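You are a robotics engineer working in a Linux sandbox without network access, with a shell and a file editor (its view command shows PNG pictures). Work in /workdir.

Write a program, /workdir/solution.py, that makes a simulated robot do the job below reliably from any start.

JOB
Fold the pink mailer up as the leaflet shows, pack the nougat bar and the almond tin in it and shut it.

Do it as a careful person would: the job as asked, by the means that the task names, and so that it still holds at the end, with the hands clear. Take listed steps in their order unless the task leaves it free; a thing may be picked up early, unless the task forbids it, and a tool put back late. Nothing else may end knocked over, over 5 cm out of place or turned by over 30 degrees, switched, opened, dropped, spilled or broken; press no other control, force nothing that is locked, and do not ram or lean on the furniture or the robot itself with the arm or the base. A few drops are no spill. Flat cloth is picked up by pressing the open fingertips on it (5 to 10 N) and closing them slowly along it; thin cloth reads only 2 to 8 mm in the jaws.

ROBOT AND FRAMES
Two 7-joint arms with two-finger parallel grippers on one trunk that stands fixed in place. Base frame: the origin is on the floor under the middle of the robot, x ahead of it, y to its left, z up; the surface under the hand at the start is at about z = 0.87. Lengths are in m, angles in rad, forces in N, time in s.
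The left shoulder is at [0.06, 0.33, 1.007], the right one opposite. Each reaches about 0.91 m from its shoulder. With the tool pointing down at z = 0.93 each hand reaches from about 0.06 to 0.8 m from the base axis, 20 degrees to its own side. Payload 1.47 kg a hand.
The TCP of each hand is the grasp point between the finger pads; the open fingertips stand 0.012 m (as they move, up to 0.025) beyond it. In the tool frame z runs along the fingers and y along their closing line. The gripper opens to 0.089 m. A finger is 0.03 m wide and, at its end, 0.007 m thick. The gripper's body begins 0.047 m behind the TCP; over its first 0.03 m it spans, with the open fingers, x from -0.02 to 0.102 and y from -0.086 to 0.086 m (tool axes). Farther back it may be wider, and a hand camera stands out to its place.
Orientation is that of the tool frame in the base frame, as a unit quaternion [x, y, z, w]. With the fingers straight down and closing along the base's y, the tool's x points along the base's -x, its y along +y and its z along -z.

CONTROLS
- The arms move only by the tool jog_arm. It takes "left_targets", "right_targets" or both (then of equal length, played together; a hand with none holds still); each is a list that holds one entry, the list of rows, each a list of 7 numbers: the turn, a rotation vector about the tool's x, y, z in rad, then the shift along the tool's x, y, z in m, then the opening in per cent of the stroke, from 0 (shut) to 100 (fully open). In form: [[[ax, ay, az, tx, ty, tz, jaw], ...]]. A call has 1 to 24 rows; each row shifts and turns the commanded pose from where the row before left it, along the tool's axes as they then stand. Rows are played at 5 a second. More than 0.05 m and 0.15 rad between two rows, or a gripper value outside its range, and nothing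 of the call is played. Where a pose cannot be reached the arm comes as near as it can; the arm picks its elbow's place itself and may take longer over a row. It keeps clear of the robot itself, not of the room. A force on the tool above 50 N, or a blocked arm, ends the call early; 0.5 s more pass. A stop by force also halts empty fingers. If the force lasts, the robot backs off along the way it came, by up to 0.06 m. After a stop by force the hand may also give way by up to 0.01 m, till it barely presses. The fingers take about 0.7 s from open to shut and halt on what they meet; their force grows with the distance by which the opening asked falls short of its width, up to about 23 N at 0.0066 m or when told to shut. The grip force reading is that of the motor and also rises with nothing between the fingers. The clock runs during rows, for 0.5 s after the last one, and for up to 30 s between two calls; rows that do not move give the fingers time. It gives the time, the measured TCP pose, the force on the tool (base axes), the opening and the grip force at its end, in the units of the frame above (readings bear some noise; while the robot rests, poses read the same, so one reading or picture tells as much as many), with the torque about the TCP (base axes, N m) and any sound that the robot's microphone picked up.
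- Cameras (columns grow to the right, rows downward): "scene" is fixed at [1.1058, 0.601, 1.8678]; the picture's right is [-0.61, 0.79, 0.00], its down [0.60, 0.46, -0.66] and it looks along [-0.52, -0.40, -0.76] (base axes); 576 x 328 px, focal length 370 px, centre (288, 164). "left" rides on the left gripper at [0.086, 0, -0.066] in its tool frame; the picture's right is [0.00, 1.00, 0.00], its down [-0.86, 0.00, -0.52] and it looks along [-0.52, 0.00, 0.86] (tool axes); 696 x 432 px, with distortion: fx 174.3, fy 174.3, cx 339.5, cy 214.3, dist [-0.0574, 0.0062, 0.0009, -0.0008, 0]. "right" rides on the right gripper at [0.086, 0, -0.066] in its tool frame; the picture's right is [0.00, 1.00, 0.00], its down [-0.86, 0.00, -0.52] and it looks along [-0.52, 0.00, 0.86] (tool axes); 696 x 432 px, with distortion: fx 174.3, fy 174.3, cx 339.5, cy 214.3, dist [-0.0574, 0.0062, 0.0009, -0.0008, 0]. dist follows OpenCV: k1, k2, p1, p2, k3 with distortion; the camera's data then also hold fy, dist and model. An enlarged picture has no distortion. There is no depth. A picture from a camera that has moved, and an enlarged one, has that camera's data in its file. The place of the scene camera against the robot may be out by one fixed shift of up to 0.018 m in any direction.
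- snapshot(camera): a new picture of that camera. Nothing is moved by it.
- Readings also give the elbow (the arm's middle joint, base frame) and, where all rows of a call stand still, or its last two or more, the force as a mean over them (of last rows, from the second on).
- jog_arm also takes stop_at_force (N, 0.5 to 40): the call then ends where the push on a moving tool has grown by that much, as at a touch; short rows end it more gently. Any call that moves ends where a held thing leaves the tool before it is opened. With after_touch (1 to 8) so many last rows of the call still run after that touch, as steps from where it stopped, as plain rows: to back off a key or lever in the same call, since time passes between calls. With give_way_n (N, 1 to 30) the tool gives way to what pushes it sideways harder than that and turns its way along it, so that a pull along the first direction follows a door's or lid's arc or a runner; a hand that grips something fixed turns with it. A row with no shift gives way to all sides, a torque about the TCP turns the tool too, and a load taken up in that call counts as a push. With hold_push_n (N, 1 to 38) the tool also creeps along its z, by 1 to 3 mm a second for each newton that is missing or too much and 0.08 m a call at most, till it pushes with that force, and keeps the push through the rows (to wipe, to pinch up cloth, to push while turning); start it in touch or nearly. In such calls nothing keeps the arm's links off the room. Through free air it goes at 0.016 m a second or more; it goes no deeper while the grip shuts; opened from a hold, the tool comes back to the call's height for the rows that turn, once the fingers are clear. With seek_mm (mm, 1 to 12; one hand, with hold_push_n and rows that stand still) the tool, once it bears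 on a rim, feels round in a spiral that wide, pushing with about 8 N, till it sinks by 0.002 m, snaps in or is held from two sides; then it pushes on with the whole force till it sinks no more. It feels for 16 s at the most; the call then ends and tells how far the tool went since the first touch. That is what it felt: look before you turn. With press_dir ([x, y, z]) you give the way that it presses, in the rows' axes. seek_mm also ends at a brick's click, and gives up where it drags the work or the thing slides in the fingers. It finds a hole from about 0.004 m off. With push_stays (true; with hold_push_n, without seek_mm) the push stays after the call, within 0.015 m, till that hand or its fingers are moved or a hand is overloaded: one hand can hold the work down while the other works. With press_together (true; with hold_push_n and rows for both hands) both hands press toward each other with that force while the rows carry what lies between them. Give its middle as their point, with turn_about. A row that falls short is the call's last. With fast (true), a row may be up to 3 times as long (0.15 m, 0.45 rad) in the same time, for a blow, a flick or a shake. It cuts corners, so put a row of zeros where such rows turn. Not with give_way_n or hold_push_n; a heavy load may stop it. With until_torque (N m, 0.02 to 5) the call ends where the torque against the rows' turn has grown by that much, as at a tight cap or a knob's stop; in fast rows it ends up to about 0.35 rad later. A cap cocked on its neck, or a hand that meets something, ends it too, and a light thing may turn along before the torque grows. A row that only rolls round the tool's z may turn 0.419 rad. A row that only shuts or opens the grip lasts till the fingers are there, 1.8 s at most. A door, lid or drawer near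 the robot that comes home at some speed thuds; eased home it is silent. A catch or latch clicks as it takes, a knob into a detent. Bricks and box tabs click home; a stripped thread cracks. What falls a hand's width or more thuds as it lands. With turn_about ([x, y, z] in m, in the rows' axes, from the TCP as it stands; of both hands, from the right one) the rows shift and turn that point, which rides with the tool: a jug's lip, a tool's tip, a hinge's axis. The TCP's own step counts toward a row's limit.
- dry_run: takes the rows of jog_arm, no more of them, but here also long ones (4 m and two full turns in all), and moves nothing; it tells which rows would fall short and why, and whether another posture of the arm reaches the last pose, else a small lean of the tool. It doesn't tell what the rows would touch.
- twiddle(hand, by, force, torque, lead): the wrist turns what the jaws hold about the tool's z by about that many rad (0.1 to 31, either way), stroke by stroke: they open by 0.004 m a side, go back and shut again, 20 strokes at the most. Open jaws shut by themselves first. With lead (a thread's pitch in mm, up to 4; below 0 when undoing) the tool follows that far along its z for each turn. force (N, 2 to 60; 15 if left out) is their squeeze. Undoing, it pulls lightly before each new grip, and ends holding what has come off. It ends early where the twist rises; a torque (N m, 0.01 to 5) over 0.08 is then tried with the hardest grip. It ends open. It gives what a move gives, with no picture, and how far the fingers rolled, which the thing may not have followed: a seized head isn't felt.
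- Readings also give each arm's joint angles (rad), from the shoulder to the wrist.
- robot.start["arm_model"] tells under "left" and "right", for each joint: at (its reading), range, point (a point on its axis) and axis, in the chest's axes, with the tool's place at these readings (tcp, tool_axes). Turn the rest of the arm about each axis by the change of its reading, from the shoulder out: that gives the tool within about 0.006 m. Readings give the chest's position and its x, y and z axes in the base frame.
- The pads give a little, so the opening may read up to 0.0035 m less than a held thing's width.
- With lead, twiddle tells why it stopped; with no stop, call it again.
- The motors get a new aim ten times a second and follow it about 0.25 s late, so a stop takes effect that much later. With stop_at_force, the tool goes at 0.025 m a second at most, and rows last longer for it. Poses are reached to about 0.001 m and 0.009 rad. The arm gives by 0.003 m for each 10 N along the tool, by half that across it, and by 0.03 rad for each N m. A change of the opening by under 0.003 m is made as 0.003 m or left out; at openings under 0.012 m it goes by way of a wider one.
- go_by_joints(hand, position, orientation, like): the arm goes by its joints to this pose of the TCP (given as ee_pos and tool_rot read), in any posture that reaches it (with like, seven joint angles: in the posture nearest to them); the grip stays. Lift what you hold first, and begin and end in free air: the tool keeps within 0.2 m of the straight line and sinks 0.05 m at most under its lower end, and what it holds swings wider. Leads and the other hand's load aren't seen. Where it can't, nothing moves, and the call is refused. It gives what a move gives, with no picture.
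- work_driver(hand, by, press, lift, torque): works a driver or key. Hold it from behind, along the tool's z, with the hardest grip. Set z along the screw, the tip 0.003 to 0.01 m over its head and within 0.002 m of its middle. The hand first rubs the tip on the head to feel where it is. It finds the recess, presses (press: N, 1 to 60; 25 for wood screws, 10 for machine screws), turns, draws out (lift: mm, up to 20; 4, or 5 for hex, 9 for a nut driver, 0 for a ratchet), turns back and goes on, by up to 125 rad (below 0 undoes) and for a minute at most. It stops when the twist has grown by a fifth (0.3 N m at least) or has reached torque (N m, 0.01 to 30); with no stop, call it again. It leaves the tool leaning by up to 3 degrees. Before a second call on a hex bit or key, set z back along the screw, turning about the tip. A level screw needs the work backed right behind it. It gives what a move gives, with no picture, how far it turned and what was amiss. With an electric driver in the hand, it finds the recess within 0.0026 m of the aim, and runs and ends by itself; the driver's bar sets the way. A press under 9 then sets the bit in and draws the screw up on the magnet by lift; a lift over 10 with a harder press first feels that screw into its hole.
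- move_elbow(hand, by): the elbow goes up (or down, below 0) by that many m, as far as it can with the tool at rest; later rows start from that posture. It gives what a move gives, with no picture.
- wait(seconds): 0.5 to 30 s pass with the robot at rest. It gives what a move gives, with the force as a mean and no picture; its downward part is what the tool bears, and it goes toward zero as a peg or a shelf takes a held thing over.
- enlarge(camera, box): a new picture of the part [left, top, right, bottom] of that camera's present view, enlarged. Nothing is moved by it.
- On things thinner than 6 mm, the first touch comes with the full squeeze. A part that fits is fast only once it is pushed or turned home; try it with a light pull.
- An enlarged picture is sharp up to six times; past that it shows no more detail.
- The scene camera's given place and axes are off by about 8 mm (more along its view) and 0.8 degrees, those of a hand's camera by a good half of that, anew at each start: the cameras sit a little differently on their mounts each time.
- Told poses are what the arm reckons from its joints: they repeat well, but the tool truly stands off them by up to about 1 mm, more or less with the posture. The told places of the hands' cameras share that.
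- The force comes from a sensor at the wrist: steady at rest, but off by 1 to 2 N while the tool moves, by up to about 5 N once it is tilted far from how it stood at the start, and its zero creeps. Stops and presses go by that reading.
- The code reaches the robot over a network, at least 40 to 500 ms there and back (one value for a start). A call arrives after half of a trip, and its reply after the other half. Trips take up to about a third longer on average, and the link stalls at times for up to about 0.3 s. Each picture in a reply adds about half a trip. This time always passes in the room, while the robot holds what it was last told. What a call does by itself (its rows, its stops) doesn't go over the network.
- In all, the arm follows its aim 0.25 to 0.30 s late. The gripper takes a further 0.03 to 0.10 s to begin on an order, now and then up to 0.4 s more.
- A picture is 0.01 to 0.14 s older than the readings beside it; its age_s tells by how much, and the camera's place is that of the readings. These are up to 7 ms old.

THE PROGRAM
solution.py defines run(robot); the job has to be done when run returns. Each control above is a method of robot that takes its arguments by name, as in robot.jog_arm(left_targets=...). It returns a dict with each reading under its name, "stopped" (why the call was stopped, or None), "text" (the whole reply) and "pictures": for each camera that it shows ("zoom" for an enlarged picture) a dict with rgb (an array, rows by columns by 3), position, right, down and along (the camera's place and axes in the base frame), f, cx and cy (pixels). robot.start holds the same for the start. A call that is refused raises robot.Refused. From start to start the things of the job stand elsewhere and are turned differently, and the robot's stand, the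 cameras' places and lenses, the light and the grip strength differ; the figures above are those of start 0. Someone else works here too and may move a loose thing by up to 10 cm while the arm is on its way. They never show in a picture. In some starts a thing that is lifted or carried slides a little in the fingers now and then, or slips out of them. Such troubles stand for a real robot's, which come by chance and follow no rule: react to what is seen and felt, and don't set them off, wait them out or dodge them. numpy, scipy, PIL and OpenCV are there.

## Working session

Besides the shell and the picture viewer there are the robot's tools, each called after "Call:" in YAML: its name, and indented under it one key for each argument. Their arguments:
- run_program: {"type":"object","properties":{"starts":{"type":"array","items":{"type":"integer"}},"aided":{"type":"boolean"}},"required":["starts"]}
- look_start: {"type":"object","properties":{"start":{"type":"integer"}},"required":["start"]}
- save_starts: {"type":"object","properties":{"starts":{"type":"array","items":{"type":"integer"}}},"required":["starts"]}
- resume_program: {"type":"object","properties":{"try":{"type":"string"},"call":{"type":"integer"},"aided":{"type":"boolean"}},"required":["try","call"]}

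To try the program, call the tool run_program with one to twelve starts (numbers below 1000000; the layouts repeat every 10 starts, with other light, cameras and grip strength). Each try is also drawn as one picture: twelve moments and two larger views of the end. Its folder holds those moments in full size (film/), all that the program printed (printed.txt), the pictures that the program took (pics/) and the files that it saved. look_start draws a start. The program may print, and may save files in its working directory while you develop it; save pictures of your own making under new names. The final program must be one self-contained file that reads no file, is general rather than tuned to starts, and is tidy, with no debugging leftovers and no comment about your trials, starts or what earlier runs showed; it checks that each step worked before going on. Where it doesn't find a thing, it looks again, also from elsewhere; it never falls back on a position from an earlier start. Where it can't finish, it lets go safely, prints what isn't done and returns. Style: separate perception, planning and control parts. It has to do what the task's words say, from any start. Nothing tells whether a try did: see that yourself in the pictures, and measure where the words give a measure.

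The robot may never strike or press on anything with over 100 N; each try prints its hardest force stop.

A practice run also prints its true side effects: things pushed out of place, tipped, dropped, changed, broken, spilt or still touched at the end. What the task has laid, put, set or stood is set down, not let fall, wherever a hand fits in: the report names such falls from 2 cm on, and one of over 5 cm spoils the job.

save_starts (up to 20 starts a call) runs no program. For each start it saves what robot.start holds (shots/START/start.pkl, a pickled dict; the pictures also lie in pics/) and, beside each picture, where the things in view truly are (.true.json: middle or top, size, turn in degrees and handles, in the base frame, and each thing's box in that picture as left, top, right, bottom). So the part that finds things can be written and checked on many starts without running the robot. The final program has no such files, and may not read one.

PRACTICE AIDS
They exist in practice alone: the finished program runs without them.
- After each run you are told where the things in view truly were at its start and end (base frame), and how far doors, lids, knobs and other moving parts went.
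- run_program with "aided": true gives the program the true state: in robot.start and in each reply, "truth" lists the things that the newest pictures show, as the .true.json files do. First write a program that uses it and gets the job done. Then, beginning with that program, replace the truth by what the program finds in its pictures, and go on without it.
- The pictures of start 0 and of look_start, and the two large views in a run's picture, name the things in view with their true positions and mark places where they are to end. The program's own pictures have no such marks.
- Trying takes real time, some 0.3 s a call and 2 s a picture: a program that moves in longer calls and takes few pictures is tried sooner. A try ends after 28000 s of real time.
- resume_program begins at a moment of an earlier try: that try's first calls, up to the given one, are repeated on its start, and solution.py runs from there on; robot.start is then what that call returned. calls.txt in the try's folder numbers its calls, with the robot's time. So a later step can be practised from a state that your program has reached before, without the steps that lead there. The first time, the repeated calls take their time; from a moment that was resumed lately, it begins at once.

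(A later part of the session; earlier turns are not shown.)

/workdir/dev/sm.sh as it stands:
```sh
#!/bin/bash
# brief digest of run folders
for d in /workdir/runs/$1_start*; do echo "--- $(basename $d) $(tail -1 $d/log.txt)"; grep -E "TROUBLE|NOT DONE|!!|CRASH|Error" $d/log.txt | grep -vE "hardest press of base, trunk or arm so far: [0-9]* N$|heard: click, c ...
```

Call:
run_program:
  starts: [30,31,32,33,34,35,36,37,38,39]
  aided: true

```text
start 30: the program ran to its end; ended at 1053 s after 407 calls; force stops 0; side effects: none; picture: runs/054_start30/film.png
truly, at the start (base frame, m): pink mailer middle [0.603, 0.062, 0.871], turned 165.0 degrees; nougat bar middle [0.662, -0.239, 0.879], turned 75.0 degrees; pink mailer inside top [0.602, 0.059, 0.873], turned 165.0 degrees; almond tin middle [0.64, 0.388, 0.88], turned 77.0 degrees; pink mailer right inner wall middle [0.42, 0.11, 0.871], turned to -0.0 degrees (shut 90.0, open 0.0); pink mailer right lid wing middle [0.462, -0.082, 0.871], turned to 0.0 degrees (shut 90.0, open 0.0); pink mailer right wall top middle [0.453, 0.101, 0.871], turned to -0.0 degrees (shut 90.0, open 0.0); pink mailer right outer wall middle [0.487, 0.093, 0.871], turned to 0.0 degrees (shut 90.0, open 0.0); pink mailer right front ear middle [0.519, 0.174, 0.871], turned to 0.0 degrees (shut 90.0, open 0.0); pink mailer right back ear middle [0.475, 0.006, 0.871], turned to -0.0 degrees (shut 90.0, open 0.0); pink mailer tuck flap middle [0.539, -0.186, 0.871], turned to 0.0 degrees (shut 90.0, open 0.0); pink mailer lid middle [0.56, -0.106, 0.871], turned to 0.0 degrees (shut 90.0, open 0.0); pink mailer back wall middle [0.581, -0.023, 0.871], turned to -0.0 degrees (shut 90.0, open 0.0); pink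 mailer front wall middle [0.625, 0.147, 0.871], turned to -0.0 degrees (shut 90.0, open 0.0); pink mailer left lid wing middle [0.657, -0.132, 0.871], turned to 0.0 degrees (shut 90.0, open 0.0)
truly, at the end (base frame, m): pink mailer middle [0.477, -0.074, 0.871], turned 99.0 degrees; pink mailer inside top [0.473, -0.075, 0.873], turned 99.0 degrees; almond tin middle [0.458, -0.078, 0.883], turned 87.0 degrees; pink mailer right wall top middle [0.464, 0.01, 0.934], turned to 92.8 degrees (shut 90.0, open 0.0); pink mailer left wall top middle [0.489, -0.159, 0.934], turned to 92.8 degrees (shut 90.0, open 0.0); pink mailer right outer wall middle [0.463, 0.013, 0.903], turned to 89.6 degrees (shut 90.0, open 0.0); pink mailer right lid wing middle [0.464, 0.001, 0.909], turned to 90.9 degrees (shut 90.0, open 0.0); pink mailer right inner wall middle [0.464, 0.006, 0.903], turned to 86.5 degrees (shut 90.0, open 0.0); pink mailer right front ear middle [0.495, 0.014, 0.902], turned to 89.8 degrees (shut 90.0, open 0.0); pink mailer left outer wall middle [0.49, -0.162, 0.903], turned to 89.6 degrees (shut 90.0, open 0.0); pink mailer left lid wing middle [0.487, -0.15, 0.909], turned to 92.5 degrees (shut 90.0, open 0.0); pink mailer left inner wall middle [0.489, -0.155, 0.903], turned to 86.6 degrees (shut 90.0, open 0.0); pink mailer lid middle [0.476, -0.074, 0.932], turned to 91.3 degrees (shut 90.0, open 0.0); pink mailer back wall middle [0.421, -0.083, 0.903], turned to 91.0 degrees (shut 90.0, open 0.0); pink mailer tuck flap middle [0.53, -0.066, 0.902], turned to 88.2 degrees (shut 90.0, open 0.0); pink mailer front wall middle [0.533, -0.066, 0.903], turned to 89.3 degrees (shut 90.0, open 0.0)
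truly, parts that move: pink mailer right inner wall turns from 90 (shut) to 0 (open) degrees: -0 at the start, -0 to 113 on the way, 86.5 at the end; pink mailer right lid wing turns from 90 (shut) to 0 (open) degrees: 0 at the start, 0 to 162.2 on the way, 90.9 at the end; pink mailer right wall top turns from 90 (shut) to 0 (open) degrees: -0 at the start, -0 to 99 on the way, 92.8 at the end; pink mailer right outer wall turns from 90 (shut) to 0 (open) degrees: 0 at the start, 0 to 90.4 on the way, 89.6 at the end; pink mailer right front ear turns from 90 (shut) to 0 (open) degrees: 0 at the start, -26.5 to 156.7 on the way, 89.8 at the end; pink mailer right back ear turns from 90 (shut) to 0 (open) degrees: -0 at the start, -58.3 to 156.1 on the way, 89.9 at the end; pink mailer tuck flap turns from 90 (shut) to 0 (open) degrees: 0 at the start, 0 to 115.7 on the way, 88.2 at the end; pink mailer lid turns from 90 (shut) to 0 (open) degrees: 0 at the start, -67.5 to 91.4 on the way, 91.3 at the end
The mailer is folded, packed and shut.

start 31: the program ran to its end; ended at 1158 s after 457 calls; force stops 0; side effects: none; picture: runs/054_start31/film.png
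truly, at the start (base frame, m): pink mailer middle [0.524, 0.031, 0.871], turned 9.0 degrees; nougat bar middle [0.583, -0.24, 0.879], turned 17.0 degrees; pink mailer inside top [0.524, 0.035, 0.873], turned 9.0 degrees; almond tin middle [0.583, 0.416, 0.88], turned 118.0 degrees; pink mailer left lid wing middle [0.397, 0.187, 0.871], turned to 0.0 degrees (shut 90.0, open 0.0); pink mailer lid middle [0.496, 0.203, 0.871], turned to 0.0 degrees (shut 90.0, open 0.0); pink mailer left back ear middle [0.402, 0.099, 0.871], turned to 0.0 degrees (shut 90.0, open 0.0); pink mailer tuck flap middle [0.483, 0.285, 0.871], turned to 0.0 degrees (shut 90.0, open 0.0); pink mailer back wall middle [0.51, 0.118, 0.871], turned to -0.0 degrees (shut 90.0, open 0.0); pink mailer right lid wing middle [0.595, 0.22, 0.871], turned to 0.0 degrees (shut 90.0, open 0.0); pink mailer left outer wall middle [0.406, 0.011, 0.871], turned to 0.0 degrees (shut 90.0, open 0.0); pink mailer left wall top middle [0.372, 0.006, 0.871], turned to -0.0 degrees (shut 90.0, open 0.0); pink mailer left front ear middle [0.43, -0.072, 0.871], turned to 0.0 degrees (shut 90.0, open 0.0); pink mailer right back ear middle [0.619, 0.134, 0.871], turned to -0.0 degrees (shut 90.0, open 0.0); pink mailer left inner wall middle [0.338, 0.0, 0.871], turned to -0.0 degrees (shut 90.0, open 0.0); pink mailer front wall middle [0.539, -0.056, 0.871], turned to -0.0 degrees (shut 90.0, open 0.0)
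truly, at the end (base frame, m): pink mailer middle [0.481, -0.076, 0.871], turned 100.0 degrees; almond tin middle [0.463, -0.08, 0.883], turned 128.0 degrees; pink mailer right wall top middle [0.466, 0.008, 0.934], turned to 92.9 degrees (shut 90.0, open 0.0); pink mailer left wall top middle [0.496, -0.16, 0.934], turned to 91.3 degrees (shut 90.0, open 0.0); pink mailer right outer wall middle [0.465, 0.011, 0.903], turned to 89.6 degrees (shut 90.0, open 0.0); pink mailer right lid wing middle [0.467, -0.002, 0.909], turned to 94.4 degrees (shut 90.0, open 0.0); pink mailer right inner wall middle [0.466, 0.004, 0.903], turned to 86.4 degrees (shut 90.0, open 0.0); pink mailer right front ear middle [0.497, 0.014, 0.902], turned to 89.8 degrees (shut 90.0, open 0.0); pink mailer left outer wall middle [0.496, -0.163, 0.903], turned to 89.6 degrees (shut 90.0, open 0.0); pink mailer left lid wing middle [0.493, -0.151, 0.909], turned to 91.0 degrees (shut 90.0, open 0.0); pink mailer left inner wall middle [0.495, -0.156, 0.903], turned to 88.1 degrees (shut 90.0, open 0.0); pink mailer lid middle [0.48, -0.076, 0.932], turned to 91.2 degrees (shut 90.0, open 0.0); pink mailer back wall middle [0.426, -0.086, 0.903], turned to 91.1 degrees (shut 90.0, open 0.0); pink mailer tuck flap middle [0.534, -0.066, 0.902], turned to 88.3 degrees (shut 90.0, open 0.0); pink mailer front wall middle [0.537, -0.066, 0.903], turned to 89.3 degrees (shut 90.0, open 0.0)
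truly, parts that move: pink mailer left lid wing turns from 90 (shut) to 0 (open) degrees: 0 at the start, 0 to 161.1 on the way, 91 at the end; pink mailer lid turns from 90 (shut) to 0 (open) degrees: 0 at the start, -68.8 to 91.3 on the way, 91.2 at the end; pink mailer left back ear turns from 90 (shut) to 0 (open) degrees: 0 at the start, -61.4 to 149.7 on the way, 89.5 at the end; pink mailer tuck flap turns from 90 (shut) to 0 (open) degrees: 0 at the start, 0 to 115.7 on the way, 88.3 at the end; pink mailer back wall turns from 90 (shut) to 0 (open) degrees: -0 at the start, -0 to 155.9 on the way, 91.1 at the end; pink mailer right lid wing turns from 90 (shut) to 0 (open) degrees: 0 at the start, 0 to 164.7 on the way, 94.4 at the end; pink mailer left outer wall turns from 90 (shut) to 0 (open) degrees: 0 at the start, 0 to 90.4 on the way, 89.6 at the end; pink mailer left wall top turns from 90 (shut) to 0 (open) degrees: -0 at the start, -0.1 to 98.2 on the way, 91.3 at the end
The mailer is folded, packed and shut.

start 32: the program ran to its end; ended at 1125 s after 412 calls; force stops 0; side effects: none; picture: runs/054_start32/film.png
truly, at the start (base frame, m): pink mailer middle [0.581, -0.102, 0.871], turned -49.0 degrees; nougat bar middle [0.625, -0.327, 0.879], turned -94.0 degrees; pink mailer inside top [0.584, -0.099, 0.873], turned -49.0 degrees; almond tin middle [0.66, 0.272, 0.88], turned 107.0 degrees; pink mailer left inner wall middle [0.458, 0.042, 0.871], turned to -0.0 degrees (shut 90.0, open 0.0); pink mailer left wall top middle [0.48, 0.016, 0.871], turned to -0.0 degrees (shut 90.0, open 0.0); pink mailer left outer wall middle [0.503, -0.011, 0.871], turned to 0.0 degrees (shut 90.0, open 0.0); pink mailer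 left front ear middle [0.444, -0.075, 0.871], turned to 0.0 degrees (shut 90.0, open 0.0); pink mailer left back ear middle [0.575, 0.038, 0.871], turned to 0.0 degrees (shut 90.0, open 0.0); pink mailer left lid wing middle [0.648, 0.088, 0.871], turned to 0.0 degrees (shut 90.0, open 0.0); pink mailer front wall middle [0.515, -0.159, 0.871], turned to -0.0 degrees (shut 90.0, open 0.0); pink mailer back wall middle [0.648, -0.044, 0.871], turned to -0.0 degrees (shut 90.0, open 0.0); mailer leaflet middle [0.483, 0.416, 1.003], turned 91.0 degrees
truly, at the end (base frame, m): pink mailer middle [0.477, -0.074, 0.871], turned 99.0 degrees; pink mailer inside top [0.473, -0.075, 0.873], turned 99.0 degrees; almond tin middle [0.457, -0.077, 0.883], turned 116.0 degrees; pink mailer right wall top middle [0.464, 0.01, 0.934], turned to 92.8 degrees (shut 90.0, open 0.0); pink mailer left wall top middle [0.49, -0.158, 0.934], turned to 92.8 degrees (shut 90.0, open 0.0); pink mailer right lid wing middle [0.464, 0.002, 0.909], turned to 90.2 degrees (shut 90.0, open 0.0); pink mailer right outer wall middle [0.463, 0.013, 0.903], turned to 89.6 degrees (shut 90.0, open 0.0); pink mailer right inner wall middle [0.464, 0.006, 0.903], turned to 86.5 degrees (shut 90.0, open 0.0); pink mailer right front ear middle [0.495, 0.015, 0.902], turned to 89.8 degrees (shut 90.0, open 0.0); pink mailer left outer wall middle [0.491, -0.161, 0.903], turned to 89.6 degrees (shut 90.0, open 0.0); pink mailer left lid wing middle [0.488, -0.15, 0.909], turned to 90.3 degrees (shut 90.0, open 0.0); pink mailer left inner wall middle [0.489, -0.154, 0.903], turned to 86.6 degrees (shut 90.0, open 0.0); pink mailer lid middle [0.477, -0.074, 0.932], turned to 91.2 degrees (shut 90.0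, open 0.0); pink mailer back wall middle [0.422, -0.083, 0.903], turned to 91.2 degrees (shut 90.0, open 0.0); pink mailer tuck flap middle [0.53, -0.066, 0.902], turned to 88.4 degrees (shut 90.0, open 0.0); mailer leaflet middle [0.485, 0.419, 1.003], turned 91.0 degrees
truly, parts that move: pink mailer left inner wall turns from 90 (shut) to 0 (open) degrees: -0 at the start, -0 to 109.3 on the way, 86.6 at the end; pink mailer left wall top turns from 90 (shut) to 0 (open) degrees: -0 at the start, -0 to 98.2 on the way, 92.8 at the end; pink mailer left outer wall turns from 90 (shut) to 0 (open) degrees: 0 at the start, 0 to 90.4 on the way, 89.6 at the end; pink mailer left front ear turns from 90 (shut) to 0 (open) degrees: 0 at the start, -24.7 to 160.7 on the way, 89.5 at the end; pink mailer left back ear turns from 90 (shut) to 0 (open) degrees: 0 at the start, -59.2 to 154.1 on the way, 89.5 at the end; pink mailer left lid wing turns from 90 (shut) to 0 (open) degrees: 0 at the start, 0 to 161 on the way, 90.3 at the end; pink mailer front wall turns from 90 (shut) to 0 (open) degrees: -0 at the start, -0 to 145.3 on the way, 89.2 at the end; pink mailer back wall turns from 90 (shut) to 0 (open) degrees: -0 at the start, -0 to 155.2 on the way, 91.2 at the end
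The mailer is folded, packed and shut.

start 33: the program ran to its end; ended at 1065 s after 460 calls; force stops 0; side effects: none; picture: runs/054_start33/film.png
truly, at the start (base frame, m): pink mailer middle [0.621, -0.038, 0.871], turned 68.0 degrees; nougat bar middle [0.64, -0.449, 0.879], turned 168.0 degrees; pink mailer inside top [0.618, -0.037, 0.873], turned 68.0 degrees; almond tin middle [0.658, 0.26, 0.88], turned 90.0 degrees; pink mailer tuck flap middle [0.384, 0.06, 0.871], turned to 0.0 degrees (shut 90.0, open 0.0); pink mailer right lid wing middle [0.498, 0.121, 0.871], turned to 0.0 degrees (shut 90.0, open 0.0); pink mailer lid middle [0.46, 0.028, 0.871], turned to 0.0 degrees (shut 90.0, open 0.0); pink mailer left lid wing middle [0.422, -0.064, 0.871], turned to 0.0 degrees (shut 90.0, open 0.0); pink mailer back wall middle [0.54, -0.005, 0.871], turned to -0.0 degrees (shut 90.0, open 0.0); pink mailer right back ear middle [0.583, 0.096, 0.871], turned to -0.0 degrees (shut 90.0, open 0.0); mailer leaflet middle [0.455, 0.443, 1.003], turned 87.0 degrees; pink mailer left back ear middle [0.499, -0.107, 0.871], turned to 0.0 degrees (shut 90.0, open 0.0); pink mailer right outer wall middle [0.667, 0.072, 0.871], turned to 0.0 degrees (shut 90.0, open 0.0); pink mailer right wall top middle [0.681, 0.105, 0.871], turned to -0.0 degrees (shut 90.0, open 0.0)
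truly, at the end (base frame, m): pink mailer middle [0.474, -0.075, 0.871], turned 99.0 degrees; pink mailer inside top [0.47, -0.075, 0.873], turned 99.0 degrees; almond tin middle [0.455, -0.078, 0.883], turned 99.0 degrees; pink mailer right wall top middle [0.461, 0.009, 0.934], turned to 92.9 degrees (shut 90.0, open 0.0); pink mailer left wall top middle [0.488, -0.159, 0.934], turned to 92.8 degrees (shut 90.0, open 0.0); pink mailer right outer wall middle [0.46, 0.013, 0.903], turned to 89.6 degrees (shut 90.0, open 0.0); pink mailer right lid wing middle [0.461, 0.0, 0.909], turned to 93.8 degrees (shut 90.0, open 0.0); pink mailer right inner wall middle [0.461, 0.006, 0.903], turned to 86.4 degrees (shut 90.0, open 0.0); pink mailer right front ear middle [0.492, 0.014, 0.902], turned to 90.0 degrees (shut 90.0, open 0.0); pink mailer left outer wall middle [0.488, -0.162, 0.903], turned to 89.6 degrees (shut 90.0, open 0.0); pink mailer left lid wing middle [0.485, -0.15, 0.909], turned to 92.1 degrees (shut 90.0, open 0.0); pink mailer left inner wall middle [0.487, -0.155, 0.903], turned to 86.5 degrees (shut 90.0, open 0.0); pink mailer lid middle [0.474, -0.075, 0.932], turned to 91.2 degrees (shut 90.0, open 0.0); pink mailer back wall middle [0.419, -0.084, 0.903], turned to 91.1 degrees (shut 90.0, open 0.0); pink mailer tuck flap middle [0.527, -0.066, 0.902], turned to 88.3 degrees (shut 90.0, open 0.0); pink mailer front wall middle [0.53, -0.066, 0.903], turned to 89.2 degrees (shut 90.0, open 0.0)
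truly, parts that move: pink mailer tuck flap turns from 90 (shut) to 0 (open) degrees: 0 at the start, 0 to 117 on the way, 88.3 at the end; pink mailer right lid wing turns from 90 (shut) to 0 (open) degrees: 0 at the start, 0 to 165.7 on the way, 93.8 at the end; pink mailer lid turns from 90 (shut) to 0 (open) degrees: 0 at the start, -70 to 91.3 on the way, 91.2 at the end; pink mailer left lid wing turns from 90 (shut) to 0 (open) degrees: 0 at the start, 0 to 163.3 on the way, 92.1 at the end; pink mailer back wall turns from 90 (shut) to 0 (open) degrees: -0 at the start, -0 to 156.8 on the way, 91.1 at the end; pink mailer right back ear turns from 90 (shut) to 0 (open) degrees: -0 at the start, -64.7 to 159.1 on the way, 90.1 at the end; pink mailer left back ear turns from 90 (shut) to 0 (open) degrees: 0 at the start, -64.7 to 155.6 on the way, 89.5 at the end; pink mailer right outer wall turns from 90 (shut) to 0 (open) degrees: 0 at the start, 0 to 90.5 on the way, 89.6 at the end
The mailer is folded, packed and shut.

start 34: the program ran to its end; ended at 1071 s after 428 calls; force stops 0; side effects: none; picture: runs/054_start34/film.png
truly, at the start (base frame, m): pink mailer middle [0.517, 0.129, 0.871], turned 162.0 degrees; nougat bar middle [0.671, -0.126, 0.879], turned 48.0 degrees; pink mailer inside top [0.516, 0.125, 0.873], turned 162.0 degrees; almond tin middle [0.689, 0.443, 0.88], turned 57.0 degrees; mailer leaflet middle [0.439, 0.618, 1.003], turned 88.0 degrees; pink mailer right front ear middle [0.439, 0.245, 0.871], turned to 0.0 degrees (shut 90.0, open 0.0); pink mailer tuck flap middle [0.439, -0.116, 0.871], turned to 0.0 degrees (shut 90.0, open 0.0); pink mailer right lid wing middle [0.368, -0.007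, 0.871], turned to 0.0 degrees (shut 90.0, open 0.0); pink mailer lid middle [0.464, -0.037, 0.871], turned to 0.0 degrees (shut 90.0, open 0.0); pink mailer front wall middle [0.544, 0.213, 0.871], turned to -0.0 degrees (shut 90.0, open 0.0); pink mailer right wall top middle [0.369, 0.176, 0.871], turned to -0.0 degrees (shut 90.0, open 0.0); pink mailer right outer wall middle [0.403, 0.165, 0.871], turned to 0.0 degrees (shut 90.0, open 0.0); pink mailer right inner wall middle [0.337, 0.186, 0.871], turned to -0.0 degrees (shut 90.0, open 0.0); pink mailer right back ear middle [0.386, 0.08, 0.871], turned to -0.0 degrees (shut 90.0, open 0.0); pink mailer back wall middle [0.49, 0.045, 0.871], turned to -0.0 degrees (shut 90.0, open 0.0); pink mailer left lid wing middle [0.56, -0.068, 0.871], turned to 0.0 degrees (shut 90.0, open 0.0)
truly, at the end (base frame, m): pink mailer middle [0.478, -0.073, 0.871], turned 100.0 degrees; pink mailer inside top [0.474, -0.074, 0.873], turned 100.0 degrees; almond tin middle [0.459, -0.076, 0.883], turned 67.0 degrees; pink mailer right wall top middle [0.464, 0.011, 0.934], turned to 92.0 degrees (shut 90.0, open 0.0); pink mailer left wall top middle [0.493, -0.157, 0.934], turned to 92.9 degrees (shut 90.0, open 0.0); pink mailer right lid wing middle [0.464, 0.002, 0.909], turned to 90.1 degrees (shut 90.0, open 0.0); pink mailer right outer wall middle [0.463, 0.014, 0.903], turned to 89.6 degrees (shut 90.0, open 0.0); pink mailer right inner wall middle [0.464, 0.007, 0.903], turned to 87.3 degrees (shut 90.0, open 0.0); pink mailer right front ear middle [0.495, 0.016, 0.902], turned to 89.5 degrees (shut 90.0, open 0.0); pink mailer left outer wall middle [0.493, -0.161, 0.903], turned to 89.6 degrees (shut 90.0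, open 0.0); pink mailer left lid wing middle [0.49, -0.149, 0.909], turned to 91.5 degrees (shut 90.0, open 0.0); pink mailer left inner wall middle [0.492, -0.154, 0.903], turned to 86.5 degrees (shut 90.0, open 0.0); pink mailer lid middle [0.478, -0.073, 0.932], turned to 91.2 degrees (shut 90.0, open 0.0); pink mailer back wall middle [0.423, -0.083, 0.903], turned to 91.1 degrees (shut 90.0, open 0.0); pink mailer tuck flap middle [0.531, -0.064, 0.902], turned to 88.4 degrees (shut 90.0, open 0.0); pink mailer front wall middle [0.534, -0.064, 0.903], turned to 89.2 degrees (shut 90.0, open 0.0)
truly, parts that move: pink mailer right front ear turns from 90 (shut) to 0 (open) degrees: 0 at the start, -23.7 to 155.9 on the way, 89.5 at the end; pink mailer tuck flap turns from 90 (shut) to 0 (open) degrees: 0 at the start, 0 to 115.8 on the way, 88.4 at the end; pink mailer right lid wing turns from 90 (shut) to 0 (open) degrees: 0 at the start, 0 to 158.5 on the way, 90.1 at the end; pink mailer lid turns from 90 (shut) to 0 (open) degrees: 0 at the start, -69 to 91.2 on the way, 91.2 at the end; pink mailer front wall turns from 90 (shut) to 0 (open) degrees: -0 at the start, -0 to 145 on the way, 89.2 at the end; pink mailer right wall top turns from 90 (shut) to 0 (open) degrees: -0 at the start, -0 to 98.9 on the way, 92 at the end; pink mailer right outer wall turns from 90 (shut) to 0 (open) degrees: 0 at the start, 0 to 90.5 on the way, 89.6 at the end; pink mailer right inner wall turns from 90 (shut) to 0 (open) degrees: -0 at the start, -0 to 112.6 on the way, 87.3 at the end
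The mailer is folded, packed and shut.

start 35: the program ran to its end; ended at 950 s after 426 calls; force stops 0; side effects: none; picture: runs/054_start35/film.png
truly, at the start (base frame, m): pink mailer middle [0.554, 0.05, 0.871], turned 154.0 degrees; nougat bar middle [0.573, -0.273, 0.879], turned -9.0 degrees; pink mailer inside top [0.552, 0.047, 0.873], turned 154.0 degrees; almond tin middle [0.632, 0.357, 0.88], turned 90.0 degrees; pink mailer right inner wall middle [0.384, 0.133, 0.871], turned to -0.0 degrees (shut 90.0, open 0.0); pink mailer right lid wing middle [0.387, -0.063, 0.871], turned to 0.0 degrees (shut 90.0, open 0.0); pink mailer right wall top middle [0.415, 0.118, 0.871], turned to -0.0 degrees (shut 90.0, open 0.0); pink mailer tuck flap middle [0.442, -0.181, 0.871], turned to 0.0 degrees (shut 90.0, open 0.0); pink mailer lid middle [0.478, -0.107, 0.871], turned to 0.0 degrees (shut 90.0, open 0.0); pink mailer right outer wall middle [0.446, 0.103, 0.871], turned to 0.0 degrees (shut 90.0, open 0.0); pink mailer right front ear middle [0.493, 0.176, 0.871], turned to 0.0 degrees (shut 90.0, open 0.0); pink mailer right back ear middle [0.417, 0.02, 0.871], turned to 0.0 degrees (shut 90.0, open 0.0); pink mailer back wall middle [0.515, -0.029, 0.871], turned to -0.0 degrees (shut 90.0, open 0.0); pink mailer left lid wing middle [0.568, -0.151, 0.871], turned to 0.0 degrees (shut 90.0, open 0.0); pink mailer front wall middle [0.592, 0.129, 0.871], turned to -0.0 degrees (shut 90.0, open 0.0); pink mailer left back ear middle [0.615, -0.076, 0.871], turned to 0.0 degrees (shut 90.0, open 0.0)
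truly, at the end (base frame, m): pink mailer middle [0.473, -0.073, 0.871], turned 99.0 degrees; pink mailer inside top [0.469, -0.074, 0.873], turned 99.0 degrees; almond tin middle [0.454, -0.075, 0.883], turned 99.0 degrees; pink mailer right wall top middle [0.46, 0.011, 0.934], turned to 92.9 degrees (shut 90.0, open 0.0); pink mailer left wall top middle [0.487, -0.158, 0.934], turned to 93.0 degrees (shut 90.0, open 0.0); pink mailer right outer wall middle [0.46, 0.014, 0.903], turned to 89.6 degrees (shut 90.0, open 0.0); pink mailer right lid wing middle [0.461, 0.001, 0.909], turned to 93.2 degrees (shut 90.0, open 0.0); pink mailer right inner wall middle [0.461, 0.007, 0.903], turned to 86.4 degrees (shut 90.0, open 0.0); pink mailer right front ear middle [0.492, 0.016, 0.902], turned to 89.6 degrees (shut 90.0, open 0.0); pink mailer left outer wall middle [0.487, -0.161, 0.903], turned to 89.6 degrees (shut 90.0, open 0.0); pink mailer left lid wing middle [0.484, -0.148, 0.909], turned to 94.5 degrees (shut 90.0, open 0.0); pink mailer left inner wall middle [0.486, -0.154, 0.903], turned to 86.4 degrees (shut 90.0, open 0.0); pink mailer lid middle [0.473, -0.073, 0.932], turned to 91.2 degrees (shut 90.0, open 0.0); pink mailer back wall middle [0.418, -0.082, 0.903], turned to 91.2 degrees (shut 90.0, open 0.0); pink mailer tuck flap middle [0.527, -0.065, 0.902], turned to 88.4 degrees (shut 90.0, open 0.0); pink mailer front wall middle [0.53, -0.065, 0.903], turned to 89.2 degrees (shut 90.0, open 0.0)
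truly, parts that move: pink mailer right inner wall turns from 90 (shut) to 0 (open) degrees: -0 at the start, -0 to 111.3 on the way, 86.4 at the end; pink mailer right lid wing turns from 90 (shut) to 0 (open) degrees: 0 at the start, 0 to 162.8 on the way, 93.2 at the end; pink mailer right wall top turns from 90 (shut) to 0 (open) degrees: -0 at the start, -0 to 99 on the way, 92.9 at the end; pink mailer tuck flap turns from 90 (shut) to 0 (open) degrees: 0 at the start, 0 to 115.7 on the way, 88.4 at the end; pink mailer lid turns from 90 (shut) to 0 (open) degrees: 0 at the start, -69.4 to 91.2 on the way, 91.2 at the end; pink mailer right outer wall turns from 90 (shut) to 0 (open) degrees: 0 at the start, 0 to 90.5 on the way, 89.6 at the end; pink mailer right front ear turns from 90 (shut) to 0 (open) degrees: 0 at the start, -23.3 to 158.2 on the way, 89.6 at the end; pink mailer right back ear turns from 90 (shut) to 0 (open) degrees: 0 at the start, -63.1 to 156 on the way, 89.5 at the end
The mailer is folded, packed and shut.

start 36: the program ran to its end; ended at 969 s after 460 calls; force stops 0; side effects: none; picture: runs/054_start36/film.png
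truly, at the start (base frame, m): pink mailer middle [0.578, -0.003, 0.871], turned 42.0 degrees; nougat bar middle [0.605, -0.338, 0.879], turned 13.0 degrees; pink mailer inside top [0.575, -0.001, 0.873], turned 42.0 degrees; almond tin middle [0.597, 0.3, 0.88], turned 79.0 degrees; pink mailer left lid wing middle [0.386, 0.058, 0.871], turned to 0.0 degrees (shut 90.0, open 0.0); pink mailer tuck flap middle [0.404, 0.187, 0.871], turned to 0.0 degrees (shut 90.0, open 0.0); pink mailer lid middle [0.46, 0.125, 0.871], turned to 0.0 degrees (shut 90.0, open 0.0); pink mailer left back ear middle [0.438, -0.014, 0.871], turned to 0.0 degrees (shut 90.0, open 0.0); pink mailer back wall middle [0.518, 0.062, 0.871], turned to -0.0 degrees (shut 90.0, open 0.0); pink mailer right lid wing middle [0.534, 0.193, 0.871], turned to 0.0 degrees (shut 90.0, open 0.0); pink mailer left inner wall middle [0.438, -0.131, 0.871], turned to -0.0 degrees (shut 90.0, open 0.0); pink mailer left front ear middle [0.555, -0.142, 0.871], turned to 0.0 degrees (shut 90.0, open 0.0); pink mailer left wall top middle [0.463, -0.108, 0.871], turned to -0.0 degrees (shut 90.0, open 0.0); pink mailer right back ear middle [0.601, 0.135, 0.871], turned to -0.0 degrees (shut 90.0, open 0.0); pink mailer left outer wall middle [0.489, -0.084, 0.871], turned to 0.0 degrees (shut 90.0, open 0.0); pink mailer right outer wall middle [0.666, 0.077, 0.871], turned to 0.0 degrees (shut 90.0, open 0.0)
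truly, at the end (base frame, m): pink mailer middle [0.478, -0.076, 0.871], turned 99.0 degrees; pink mailer inside top [0.474, -0.077, 0.873], turned 99.0 degrees; almond tin middle [0.459, -0.08, 0.883], turned 89.0 degrees; pink mailer right wall top middle [0.465, 0.008, 0.934], turned to 92.8 degrees (shut 90.0, open 0.0); pink mailer left wall top middle [0.492, -0.161, 0.934], turned to 92.7 degrees (shut 90.0, open 0.0); pink mailer right outer wall middle [0.464, 0.011, 0.903], turned to 89.6 degrees (shut 90.0, open 0.0); pink mailer right lid wing middle [0.465, -0.001, 0.909], turned to 90.5 degrees (shut 90.0, open 0.0); pink mailer right inner wall middle [0.465, 0.004, 0.903], turned to 86.5 degrees (shut 90.0, open 0.0); pink mailer right front ear middle [0.496, 0.013, 0.902], turned to 89.6 degrees (shut 90.0, open 0.0); pink mailer left outer wall middle [0.492, -0.164, 0.903], turned to 89.6 degrees (shut 90.0, open 0.0); pink mailer left lid wing middle [0.489, -0.152, 0.909], turned to 91.5 degrees (shut 90.0, open 0.0); pink mailer left inner wall middle [0.491, -0.157, 0.903], turned to 86.6 degrees (shut 90.0, open 0.0); pink mailer lid middle [0.478, -0.077, 0.932], turned to 91.3 degrees (shut 90.0, open 0.0); pink mailer back wall middle [0.423, -0.085, 0.903], turned to 91.1 degrees (shut 90.0, open 0.0); pink mailer tuck flap middle [0.531, -0.068, 0.902], turned to 88.3 degrees (shut 90.0, open 0.0); pink mailer front wall middle [0.534, -0.067, 0.903], turned to 89.2 degrees (shut 90.0, open 0.0)
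truly, parts that move: pink mailer left lid wing turns from 90 (shut) to 0 (open) degrees: 0 at the start, 0 to 164 on the way, 91.5 at the end; pink mailer tuck flap turns from 90 (shut) to 0 (open) degrees: 0 at the start, 0 to 116.2 on the way, 88.3 at the end; pink mailer lid turns from 90 (shut) to 0 (open) degrees: 0 at the start, -69.6 to 91.3 on the way, 91.3 at the end; pink mailer left back ear turns from 90 (shut) to 0 (open) degrees: 0 at the start, -62.2 to 152.2 on the way, 89.5 at the end; pink mailer back wall turns from 90 (shut) to 0 (open) degrees: -0 at the start, -0 to 156.1 on the way, 91.1 at the end; pink mailer right lid wing turns from 90 (shut) to 0 (open) degrees: 0 at the start, 0 to 159.4 on the way, 90.5 at the end; pink mailer left inner wall turns from 90 (shut) to 0 (open) degrees: -0 at the start, -0 to 109.8 on the way, 86.6 at the end; pink mailer left front ear turns from 90 (shut) to 0 (open) degrees: 0 at the start, -22.6 to 157.4 on the way, 89.5 at the end
The mailer is folded, packed and shut.

start 37: the program ran to its end; ended at 979 s after 444 calls; force stops 0; side effects: none; picture: runs/054_start37/film.png
truly, at the start (base frame, m): pink mailer middle [0.576, 0.013, 0.871], turned -4.0 degrees; nougat bar middle [0.618, -0.272, 0.879], turned -21.0 degrees; pink mailer inside top [0.576, 0.017, 0.873], turned -4.0 degrees; almond tin middle [0.587, 0.368, 0.88], turned 84.0 degrees; pink mailer left lid wing middle [0.488, 0.194, 0.871], turned to 0.0 degrees (shut 90.0, open 0.0); pink mailer left back ear middle [0.472, 0.107, 0.871], turned to 0.0 degrees (shut 90.0, open 0.0); pink mailer left inner wall middle [0.387, 0.026, 0.871], turned to -0.0 degrees (shut 90.0, open 0.0); pink mailer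 left wall top middle [0.422, 0.024, 0.871], turned to -0.0 degrees (shut 90.0, open 0.0); pink mailer left outer wall middle [0.456, 0.021, 0.871], turned to 0.0 degrees (shut 90.0, open 0.0); pink mailer lid middle [0.588, 0.187, 0.871], turned to 0.0 degrees (shut 90.0, open 0.0); pink mailer back wall middle [0.582, 0.101, 0.871], turned to -0.0 degrees (shut 90.0, open 0.0); pink mailer tuck flap middle [0.594, 0.269, 0.871], turned to 0.0 degrees (shut 90.0, open 0.0); mailer leaflet middle [0.412, 0.534, 1.003], turned 92.0 degrees; pink mailer left front ear middle [0.46, -0.066, 0.871], turned to 0.0 degrees (shut 90.0, open 0.0)
truly, at the end (base frame, m): pink mailer middle [0.48, -0.074, 0.871], turned 100.0 degrees; almond tin middle [0.458, -0.079, 0.883], turned 93.0 degrees; pink mailer right wall top middle [0.466, 0.01, 0.934], turned to 92.3 degrees (shut 90.0, open 0.0); pink mailer left wall top middle [0.494, -0.158, 0.934], turned to 92.8 degrees (shut 90.0, open 0.0); pink mailer right outer wall middle [0.466, 0.013, 0.903], turned to 89.6 degrees (shut 90.0, open 0.0); pink mailer right lid wing middle [0.467, 0.001, 0.909], turned to 90.8 degrees (shut 90.0, open 0.0); pink mailer right inner wall middle [0.467, 0.006, 0.903], turned to 87.1 degrees (shut 90.0, open 0.0); pink mailer right front ear middle [0.498, 0.015, 0.902], turned to 89.6 degrees (shut 90.0, open 0.0); pink mailer left outer wall middle [0.495, -0.162, 0.903], turned to 89.6 degrees (shut 90.0, open 0.0); pink mailer left lid wing middle [0.492, -0.15, 0.909], turned to 92.0 degrees (shut 90.0, open 0.0); pink mailer left inner wall middle [0.494, -0.155, 0.903], turned to 86.6 degrees (shut 90.0, open 0.0); pink mailer lid middle [0.48, -0.074, 0.932], turned to 91.3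 degrees (shut 90.0, open 0.0); pink mailer back wall middle [0.425, -0.084, 0.903], turned to 91.1 degrees (shut 90.0, open 0.0); pink mailer tuck flap middle [0.533, -0.065, 0.902], turned to 88.3 degrees (shut 90.0, open 0.0); pink mailer front wall middle [0.536, -0.065, 0.903], turned to 89.2 degrees (shut 90.0, open 0.0)
truly, parts that move: pink mailer left lid wing turns from 90 (shut) to 0 (open) degrees: 0 at the start, 0 to 156.4 on the way, 92 at the end; pink mailer left back ear turns from 90 (shut) to 0 (open) degrees: 0 at the start, -59.6 to 154.1 on the way, 89.5 at the end; pink mailer left inner wall turns from 90 (shut) to 0 (open) degrees: -0 at the start, -0 to 110 on the way, 86.6 at the end; pink mailer left wall top turns from 90 (shut) to 0 (open) degrees: -0 at the start, -0 to 96.3 on the way, 92.8 at the end; pink mailer left outer wall turns from 90 (shut) to 0 (open) degrees: 0 at the start, 0 to 90.4 on the way, 89.6 at the end; pink mailer lid turns from 90 (shut) to 0 (open) degrees: 0 at the start, -68.9 to 91.3 on the way, 91.3 at the end; pink mailer back wall turns from 90 (shut) to 0 (open) degrees: -0 at the start, -0 to 155.3 on the way, 91.1 at the end; pink mailer tuck flap turns from 90 (shut) to 0 (open) degrees: 0 at the start, 0 to 116.5 on the way, 88.3 at the end
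The mailer is folded, packed and shut.

start 38: the program ran to its end; ended at 958 s after 452 calls; force stops 0; side effects: none; picture: runs/054_start38/film.png
truly, at the start (base frame, m): pink mailer middle [0.637, -0.024, 0.871], turned 55.0 degrees; nougat bar middle [0.709, -0.371, 0.879], turned -71.0 degrees; pink mailer inside top [0.634, -0.022, 0.873], turned 55.0 degrees; almond tin middle [0.688, 0.252, 0.88], turned 126.0 degrees; mailer leaflet middle [0.501, 0.497, 1.003], turned 90.0 degrees
truly, at the end (base frame, m): pink mailer middle [0.475, -0.075, 0.871], turned 99.0 degrees; almond tin middle [0.456, -0.079, 0.883], turned 136.0 degrees; pink mailer right wall top middle [0.461, 0.009, 0.934], turned to 92.8 degrees (shut 90.0, open 0.0); pink mailer left wall top middle [0.489, -0.16, 0.934], turned to 92.8 degrees (shut 90.0, open 0.0); pink mailer right outer wall middle [0.461, 0.012, 0.903], turned to 89.6 degrees (shut 90.0, open 0.0); pink mailer right lid wing middle [0.462, 0.0, 0.909], turned to 90.5 degrees (shut 90.0, open 0.0); pink mailer right inner wall middle [0.462, 0.005, 0.903], turned to 86.6 degrees (shut 90.0, open 0.0); pink mailer right front ear middle [0.493, 0.014, 0.902], turned to 89.6 degrees (shut 90.0, open 0.0); pink mailer left outer wall middle [0.489, -0.163, 0.903], turned to 89.6 degrees (shut 90.0, open 0.0); pink mailer left lid wing middle [0.487, -0.152, 0.909], turned to 89.0 degrees (shut 90.0, open 0.0); pink mailer left inner wall middle [0.488, -0.156, 0.903], turned to 86.6 degrees (shut 90.0, open 0.0); pink mailer lid middle [0.475, -0.076, 0.932], turned to 91.2 degrees (shut 90.0, open 0.0); pink mailer back wall middle [0.42, -0.084, 0.903], turned to 91.2 degrees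 (shut 90.0, open 0.0); pink mailer tuck flap middle [0.528, -0.067, 0.902], turned to 88.4 degrees (shut 90.0, open 0.0); pink mailer front wall middle [0.531, -0.066, 0.903], turned to 89.2 degrees (shut 90.0, open 0.0); mailer leaflet middle [0.501, 0.497, 1.003], turned 90.0 degrees
truly, parts that move: pink mailer left inner wall turns from 90 (shut) to 0 (open) degrees: -0 at the start, -0 to 111.1 on the way, 86.6 at the end; pink mailer left wall top turns from 90 (shut) to 0 (open) degrees: -0 at the start, -0 to 94 on the way, 92.8 at the end; pink mailer left outer wall turns from 90 (shut) to 0 (open) degrees: 0 at the start, 0 to 90.5 on the way, 89.6 at the end; pink mailer left front ear turns from 90 (shut) to 0 (open) degrees: 0 at the start, -26.8 to 159.9 on the way, 89.5 at the end; pink mailer left back ear turns from 90 (shut) to 0 (open) degrees: 0 at the start, -52.8 to 151 on the way, 89.5 at the end; pink mailer tuck flap turns from 90 (shut) to 0 (open) degrees: 0 at the start, 0 to 115.9 on the way, 88.4 at the end; pink mailer lid turns from 90 (shut) to 0 (open) degrees: 0 at the start, -64.3 to 91.2 on the way, 91.2 at the end; pink mailer left lid wing turns from 90 (shut) to 0 (open) degrees: 0 at the start, 0 to 159.9 on the way, 89 at the end
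The mailer is folded, packed and shut.

start 39: the program ran to its end; ended at 981 s after 445 calls; force stops 0; side effects: none; picture: runs/054_start39/film.png
truly, at the start (base frame, m): pink mailer middle [0.571, 0.084, 0.871], turned 49.0 degrees; nougat bar middle [0.597, -0.204, 0.879], turned 16.0 degrees; pink mailer inside top [0.568, 0.087, 0.873], turned 49.0 degrees; almond tin middle [0.635, 0.418, 0.88], turned 90.0 degrees; mailer leaflet middle [0.43, 0.594, 1.003], turned 93.0 degrees
truly, at the end (base frame, m): pink mailer middle [0.479, -0.072, 0.871], turned 99.0 degrees; almond tin middle [0.459, -0.074, 0.883], turned 99.0 degrees; pink mailer right wall top middle [0.465, 0.012, 0.934], turned to 92.8 degrees (shut 90.0, open 0.0); pink mailer right outer wall middle [0.464, 0.015, 0.903], turned to 89.6 degrees (shut 90.0, open 0.0); pink mailer left wall top middle [0.493, -0.156, 0.934], turned to 93.0 degrees (shut 90.0, open 0.0); pink mailer right lid wing middle [0.465, 0.002, 0.909], turned to 92.4 degrees (shut 90.0, open 0.0); pink mailer right inner wall middle [0.465, 0.008, 0.903], turned to 86.5 degrees (shut 90.0, open 0.0); pink mailer right front ear middle [0.496, 0.017, 0.902], turned to 89.5 degrees (shut 90.0, open 0.0); pink mailer left outer wall middle [0.493, -0.16, 0.903], turned to 89.6 degrees (shut 90.0, open 0.0); pink mailer lid middle [0.478, -0.072, 0.932], turned to 91.3 degrees (shut 90.0, open 0.0); pink mailer left lid wing middle [0.49, -0.147, 0.909], turned to 94.9 degrees (shut 90.0, open 0.0); pink mailer left inner wall middle [0.492, -0.153, 0.903], turned to 86.4 degrees (shut 90.0, open 0.0); pink mailer back wall middle [0.424, -0.082, 0.903], turned to 91.1 degrees (shut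 90.0, open 0.0); pink mailer tuck flap middle [0.532, -0.064, 0.902], turned to 88.3 degrees (shut 90.0, open 0.0); pink mailer front wall middle [0.535, -0.063, 0.903], turned to 89.3 degrees (shut 90.0, open 0.0)
truly, parts that move: pink mailer left inner wall turns from 90 (shut) to 0 (open) degrees: -0 at the start, -0 to 110.5 on the way, 86.4 at the end; pink mailer left lid wing turns from 90 (shut) to 0 (open) degrees: 0 at the start, 0 to 163.2 on the way, 94.9 at the end; pink mailer lid turns from 90 (shut) to 0 (open) degrees: 0 at the start, -68.2 to 91.3 on the way, 91.3 at the end; pink mailer left back ear turns from 90 (shut) to 0 (open) degrees: 0 at the start, -64 to 153 on the way, 89.5 at the end; pink mailer tuck flap turns from 90 (shut) to 0 (open) degrees: 0 at the start, 0 to 115.6 on the way, 88.3 at the end; pink mailer back wall turns from 90 (shut) to 0 (open) degrees: -0 at the start, -0 to 156.7 on the way, 91.1 at the end; pink mailer left outer wall turns from 90 (shut) to 0 (open) degrees: 0 at the start, 0 to 90.4 on the way, 89.6 at the end; pink mailer right lid wing turns from 90 (shut) to 0 (open) degrees: 0 at the start, 0 to 160.7 on the way, 92.4 at the end
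move the bar aside: stopped in row 14 (right hand): the held thing left the tool; the commanded pose is now the measured one
The mailer is folded, packed and shut.
```

```bash
cd /workdir/dev; cp ../solution.py sol_054.py; ./sm.sh 054; for s in 30 31 32 33 34 35 36 37 38 39; do echo -n "$s: "; python3 cl.py ../runs/054_start$s 95 | tr '\n' ';' | cut -c1-300; echo; done
```

```text
--- 054_start30 END #407 1052s
--- 054_start31 END #457 1156s
--- 054_start32 END #412 1123s
--- 054_start33 END #460 1064s
--- 054_start34 END #428 1070s
--- 054_start35 END #426 949s
--- 054_start36 END #460 969s
--- 054_start37 END #444 979s
--- 054_start38 END #452 958s
--- 054_start39 END #445 980s
  TROUBLE #19 stopped in row 14 (right hand): the held thing left the tool; the commanded pose is now the measured one
30: 28 stroke:8<to_wall_station:9 [ 34.  29. -21.  89.  12.  64. -15.] el [ 225.  241. 1239.] {1: 135, 7: 128, 2: 61, 3: 76};29 stroke:9<to_wall_station:9 [ 34.  30. -21.  90.  12.  62. -15.] el [ 227.  240. 1236.] {1: 132, 7: 125, 2: 53, 3: 70};352 pick:6<put_in:4 [ 22.  28. -35.  92.  17.  66. -17.] e

31: 0 start [  87.  -32.  -48.  108.  -23.   94. -138.] el [  92.  456. 1275.] {1: 175, 7: 177, 2: 93, 3: 119};27 stroke:7<to_wall_station:9 [ 45.  -5. -30. 119.  -3.  66.  -8.] el [  91.  336. 1303.] {1: 133, 7: 130, 2: 58, 3: 92};28 stroke:8<to_wall_station:9 [ 44.   0. -30. 127.  -0.  53. -10.] el [ 

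32: 358 pick:6<put_in:4 [ 25.  30. -25.  86.  13.  66.  -3.] el [ 239.  272. 1238.] {1: 100, 7: 98, 2: 73, 3: 80};359 pick:7<put_in:4 [ 24.  32. -24.  89.  14.  61.  -3.] el [ 246.  269. 1232.] {1: 91, 7: 89, 2: 54, 3: 65};360 pick:8<put_in:4 [ 24.  31. -24.  89.  14.  62.  -3.] el [ 244.  270. 1233.] {

33: 27 stroke:7<to_wall_station:9 [ 32.  38. -17.  62.  12.  77. -13.] el [ 254.  225. 1207.] {1: 145, 7: 132, 2: 84, 3: 88};28 stroke:8<to_wall_station:9 [ 33.  39. -16.  74.  12.  64. -14.] el [ 255.  221. 1203.] {1: 142, 7: 132, 2: 55, 3: 72};29 stroke:9<to_wall_station:9 [ 33.  39. -15.  75.  12.  6

34: 27 stroke:7<to_wall_station:9 [ 42.   4. -30. 110.   2.  67. -11.] el [ 125.  306. 1296.] {1: 140, 7: 137, 2: 92, 3: 118};28 stroke:8<to_wall_station:9 [ 41.   8. -28. 118.   5.  55. -13.] el [ 143.  291. 1290.] {1: 104, 7: 101, 2: 47, 3: 64};29 stroke:9<to_wall_station:9 [ 40.  10. -28. 119.   6.  

35: 28 stroke:8<to_wall_station:9 [ 38.  23. -20.  98.   9.  61. -14.] el [ 197.  246. 1258.] {1: 147, 7: 139, 2: 62, 3: 83};29 stroke:9<to_wall_station:9 [ 40.  24. -22.  99.  10.  59. -15.] el [ 198.  241. 1255.] {1: 146, 7: 138, 2: 54, 3: 78};371 pick:6<put_in:4 [ 23.  25. -31.  95.  14.  65. -11.] e

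36: 27 stroke:7<to_wall_station:9 [ 50.  -3. -24. 117.  -1.  66.  -9.] el [  98.  319. 1302.] {1: 167, 7: 160, 2: 77, 3: 119};28 stroke:8<to_wall_station:9 [ 49.   2. -24. 125.   1.  54. -11.] el [ 115.  299. 1298.] {1: 139, 7: 131, 2: 42, 3: 67};29 stroke:9<to_wall_station:9 [ 49.   3. -24. 126.   2.  

37: 28 stroke:8<to_wall_station:9 [ 41.  18. -28. 107.  10.  58. -16.] el [ 178.  262. 1272.] {1: 125, 7: 120, 2: 57, 3: 72};29 stroke:9<to_wall_station:9 [ 40.  19. -27. 107.  10.  56. -16.] el [ 181.  260. 1270.] {1: 122, 7: 117, 2: 49, 3: 65};388 pick:6<put_in:4 [ 27.  16. -34. 107.  10.  60. -11.] e

38: 28 stroke:7<to_wall_station:9 [ 28.  43. -13.  54.  10.  75. -12.] el [ 276.  231. 1187.] {1: 124, 7: 110, 2: 64, 3: 65};29 stroke:8<to_wall_station:9 [ 30.  44. -15.  67.  13.  62. -14.] el [ 273.  221. 1184.] {1: 129, 7: 117, 2: 40, 3: 56};30 stroke:9<to_wall_station:9 [ 30.  44. -15.  68.  13.  6

39: 27 stroke:8<to_wall_station:9 [ 31.  32. -23.  85.  13.  66. -16.] el [ 240.  247. 1230.] {1: 120, 7: 114, 2: 60, 3: 70};28 stroke:9<to_wall_station:9 [ 30.  33. -23.  86.  14.  64. -16.] el [ 242.  247. 1227.] {1: 117, 7: 111, 2: 53, 3: 64};29 stroke:10<to_wall_station:9 [ 40.  40. -18.  73.  12.  
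```

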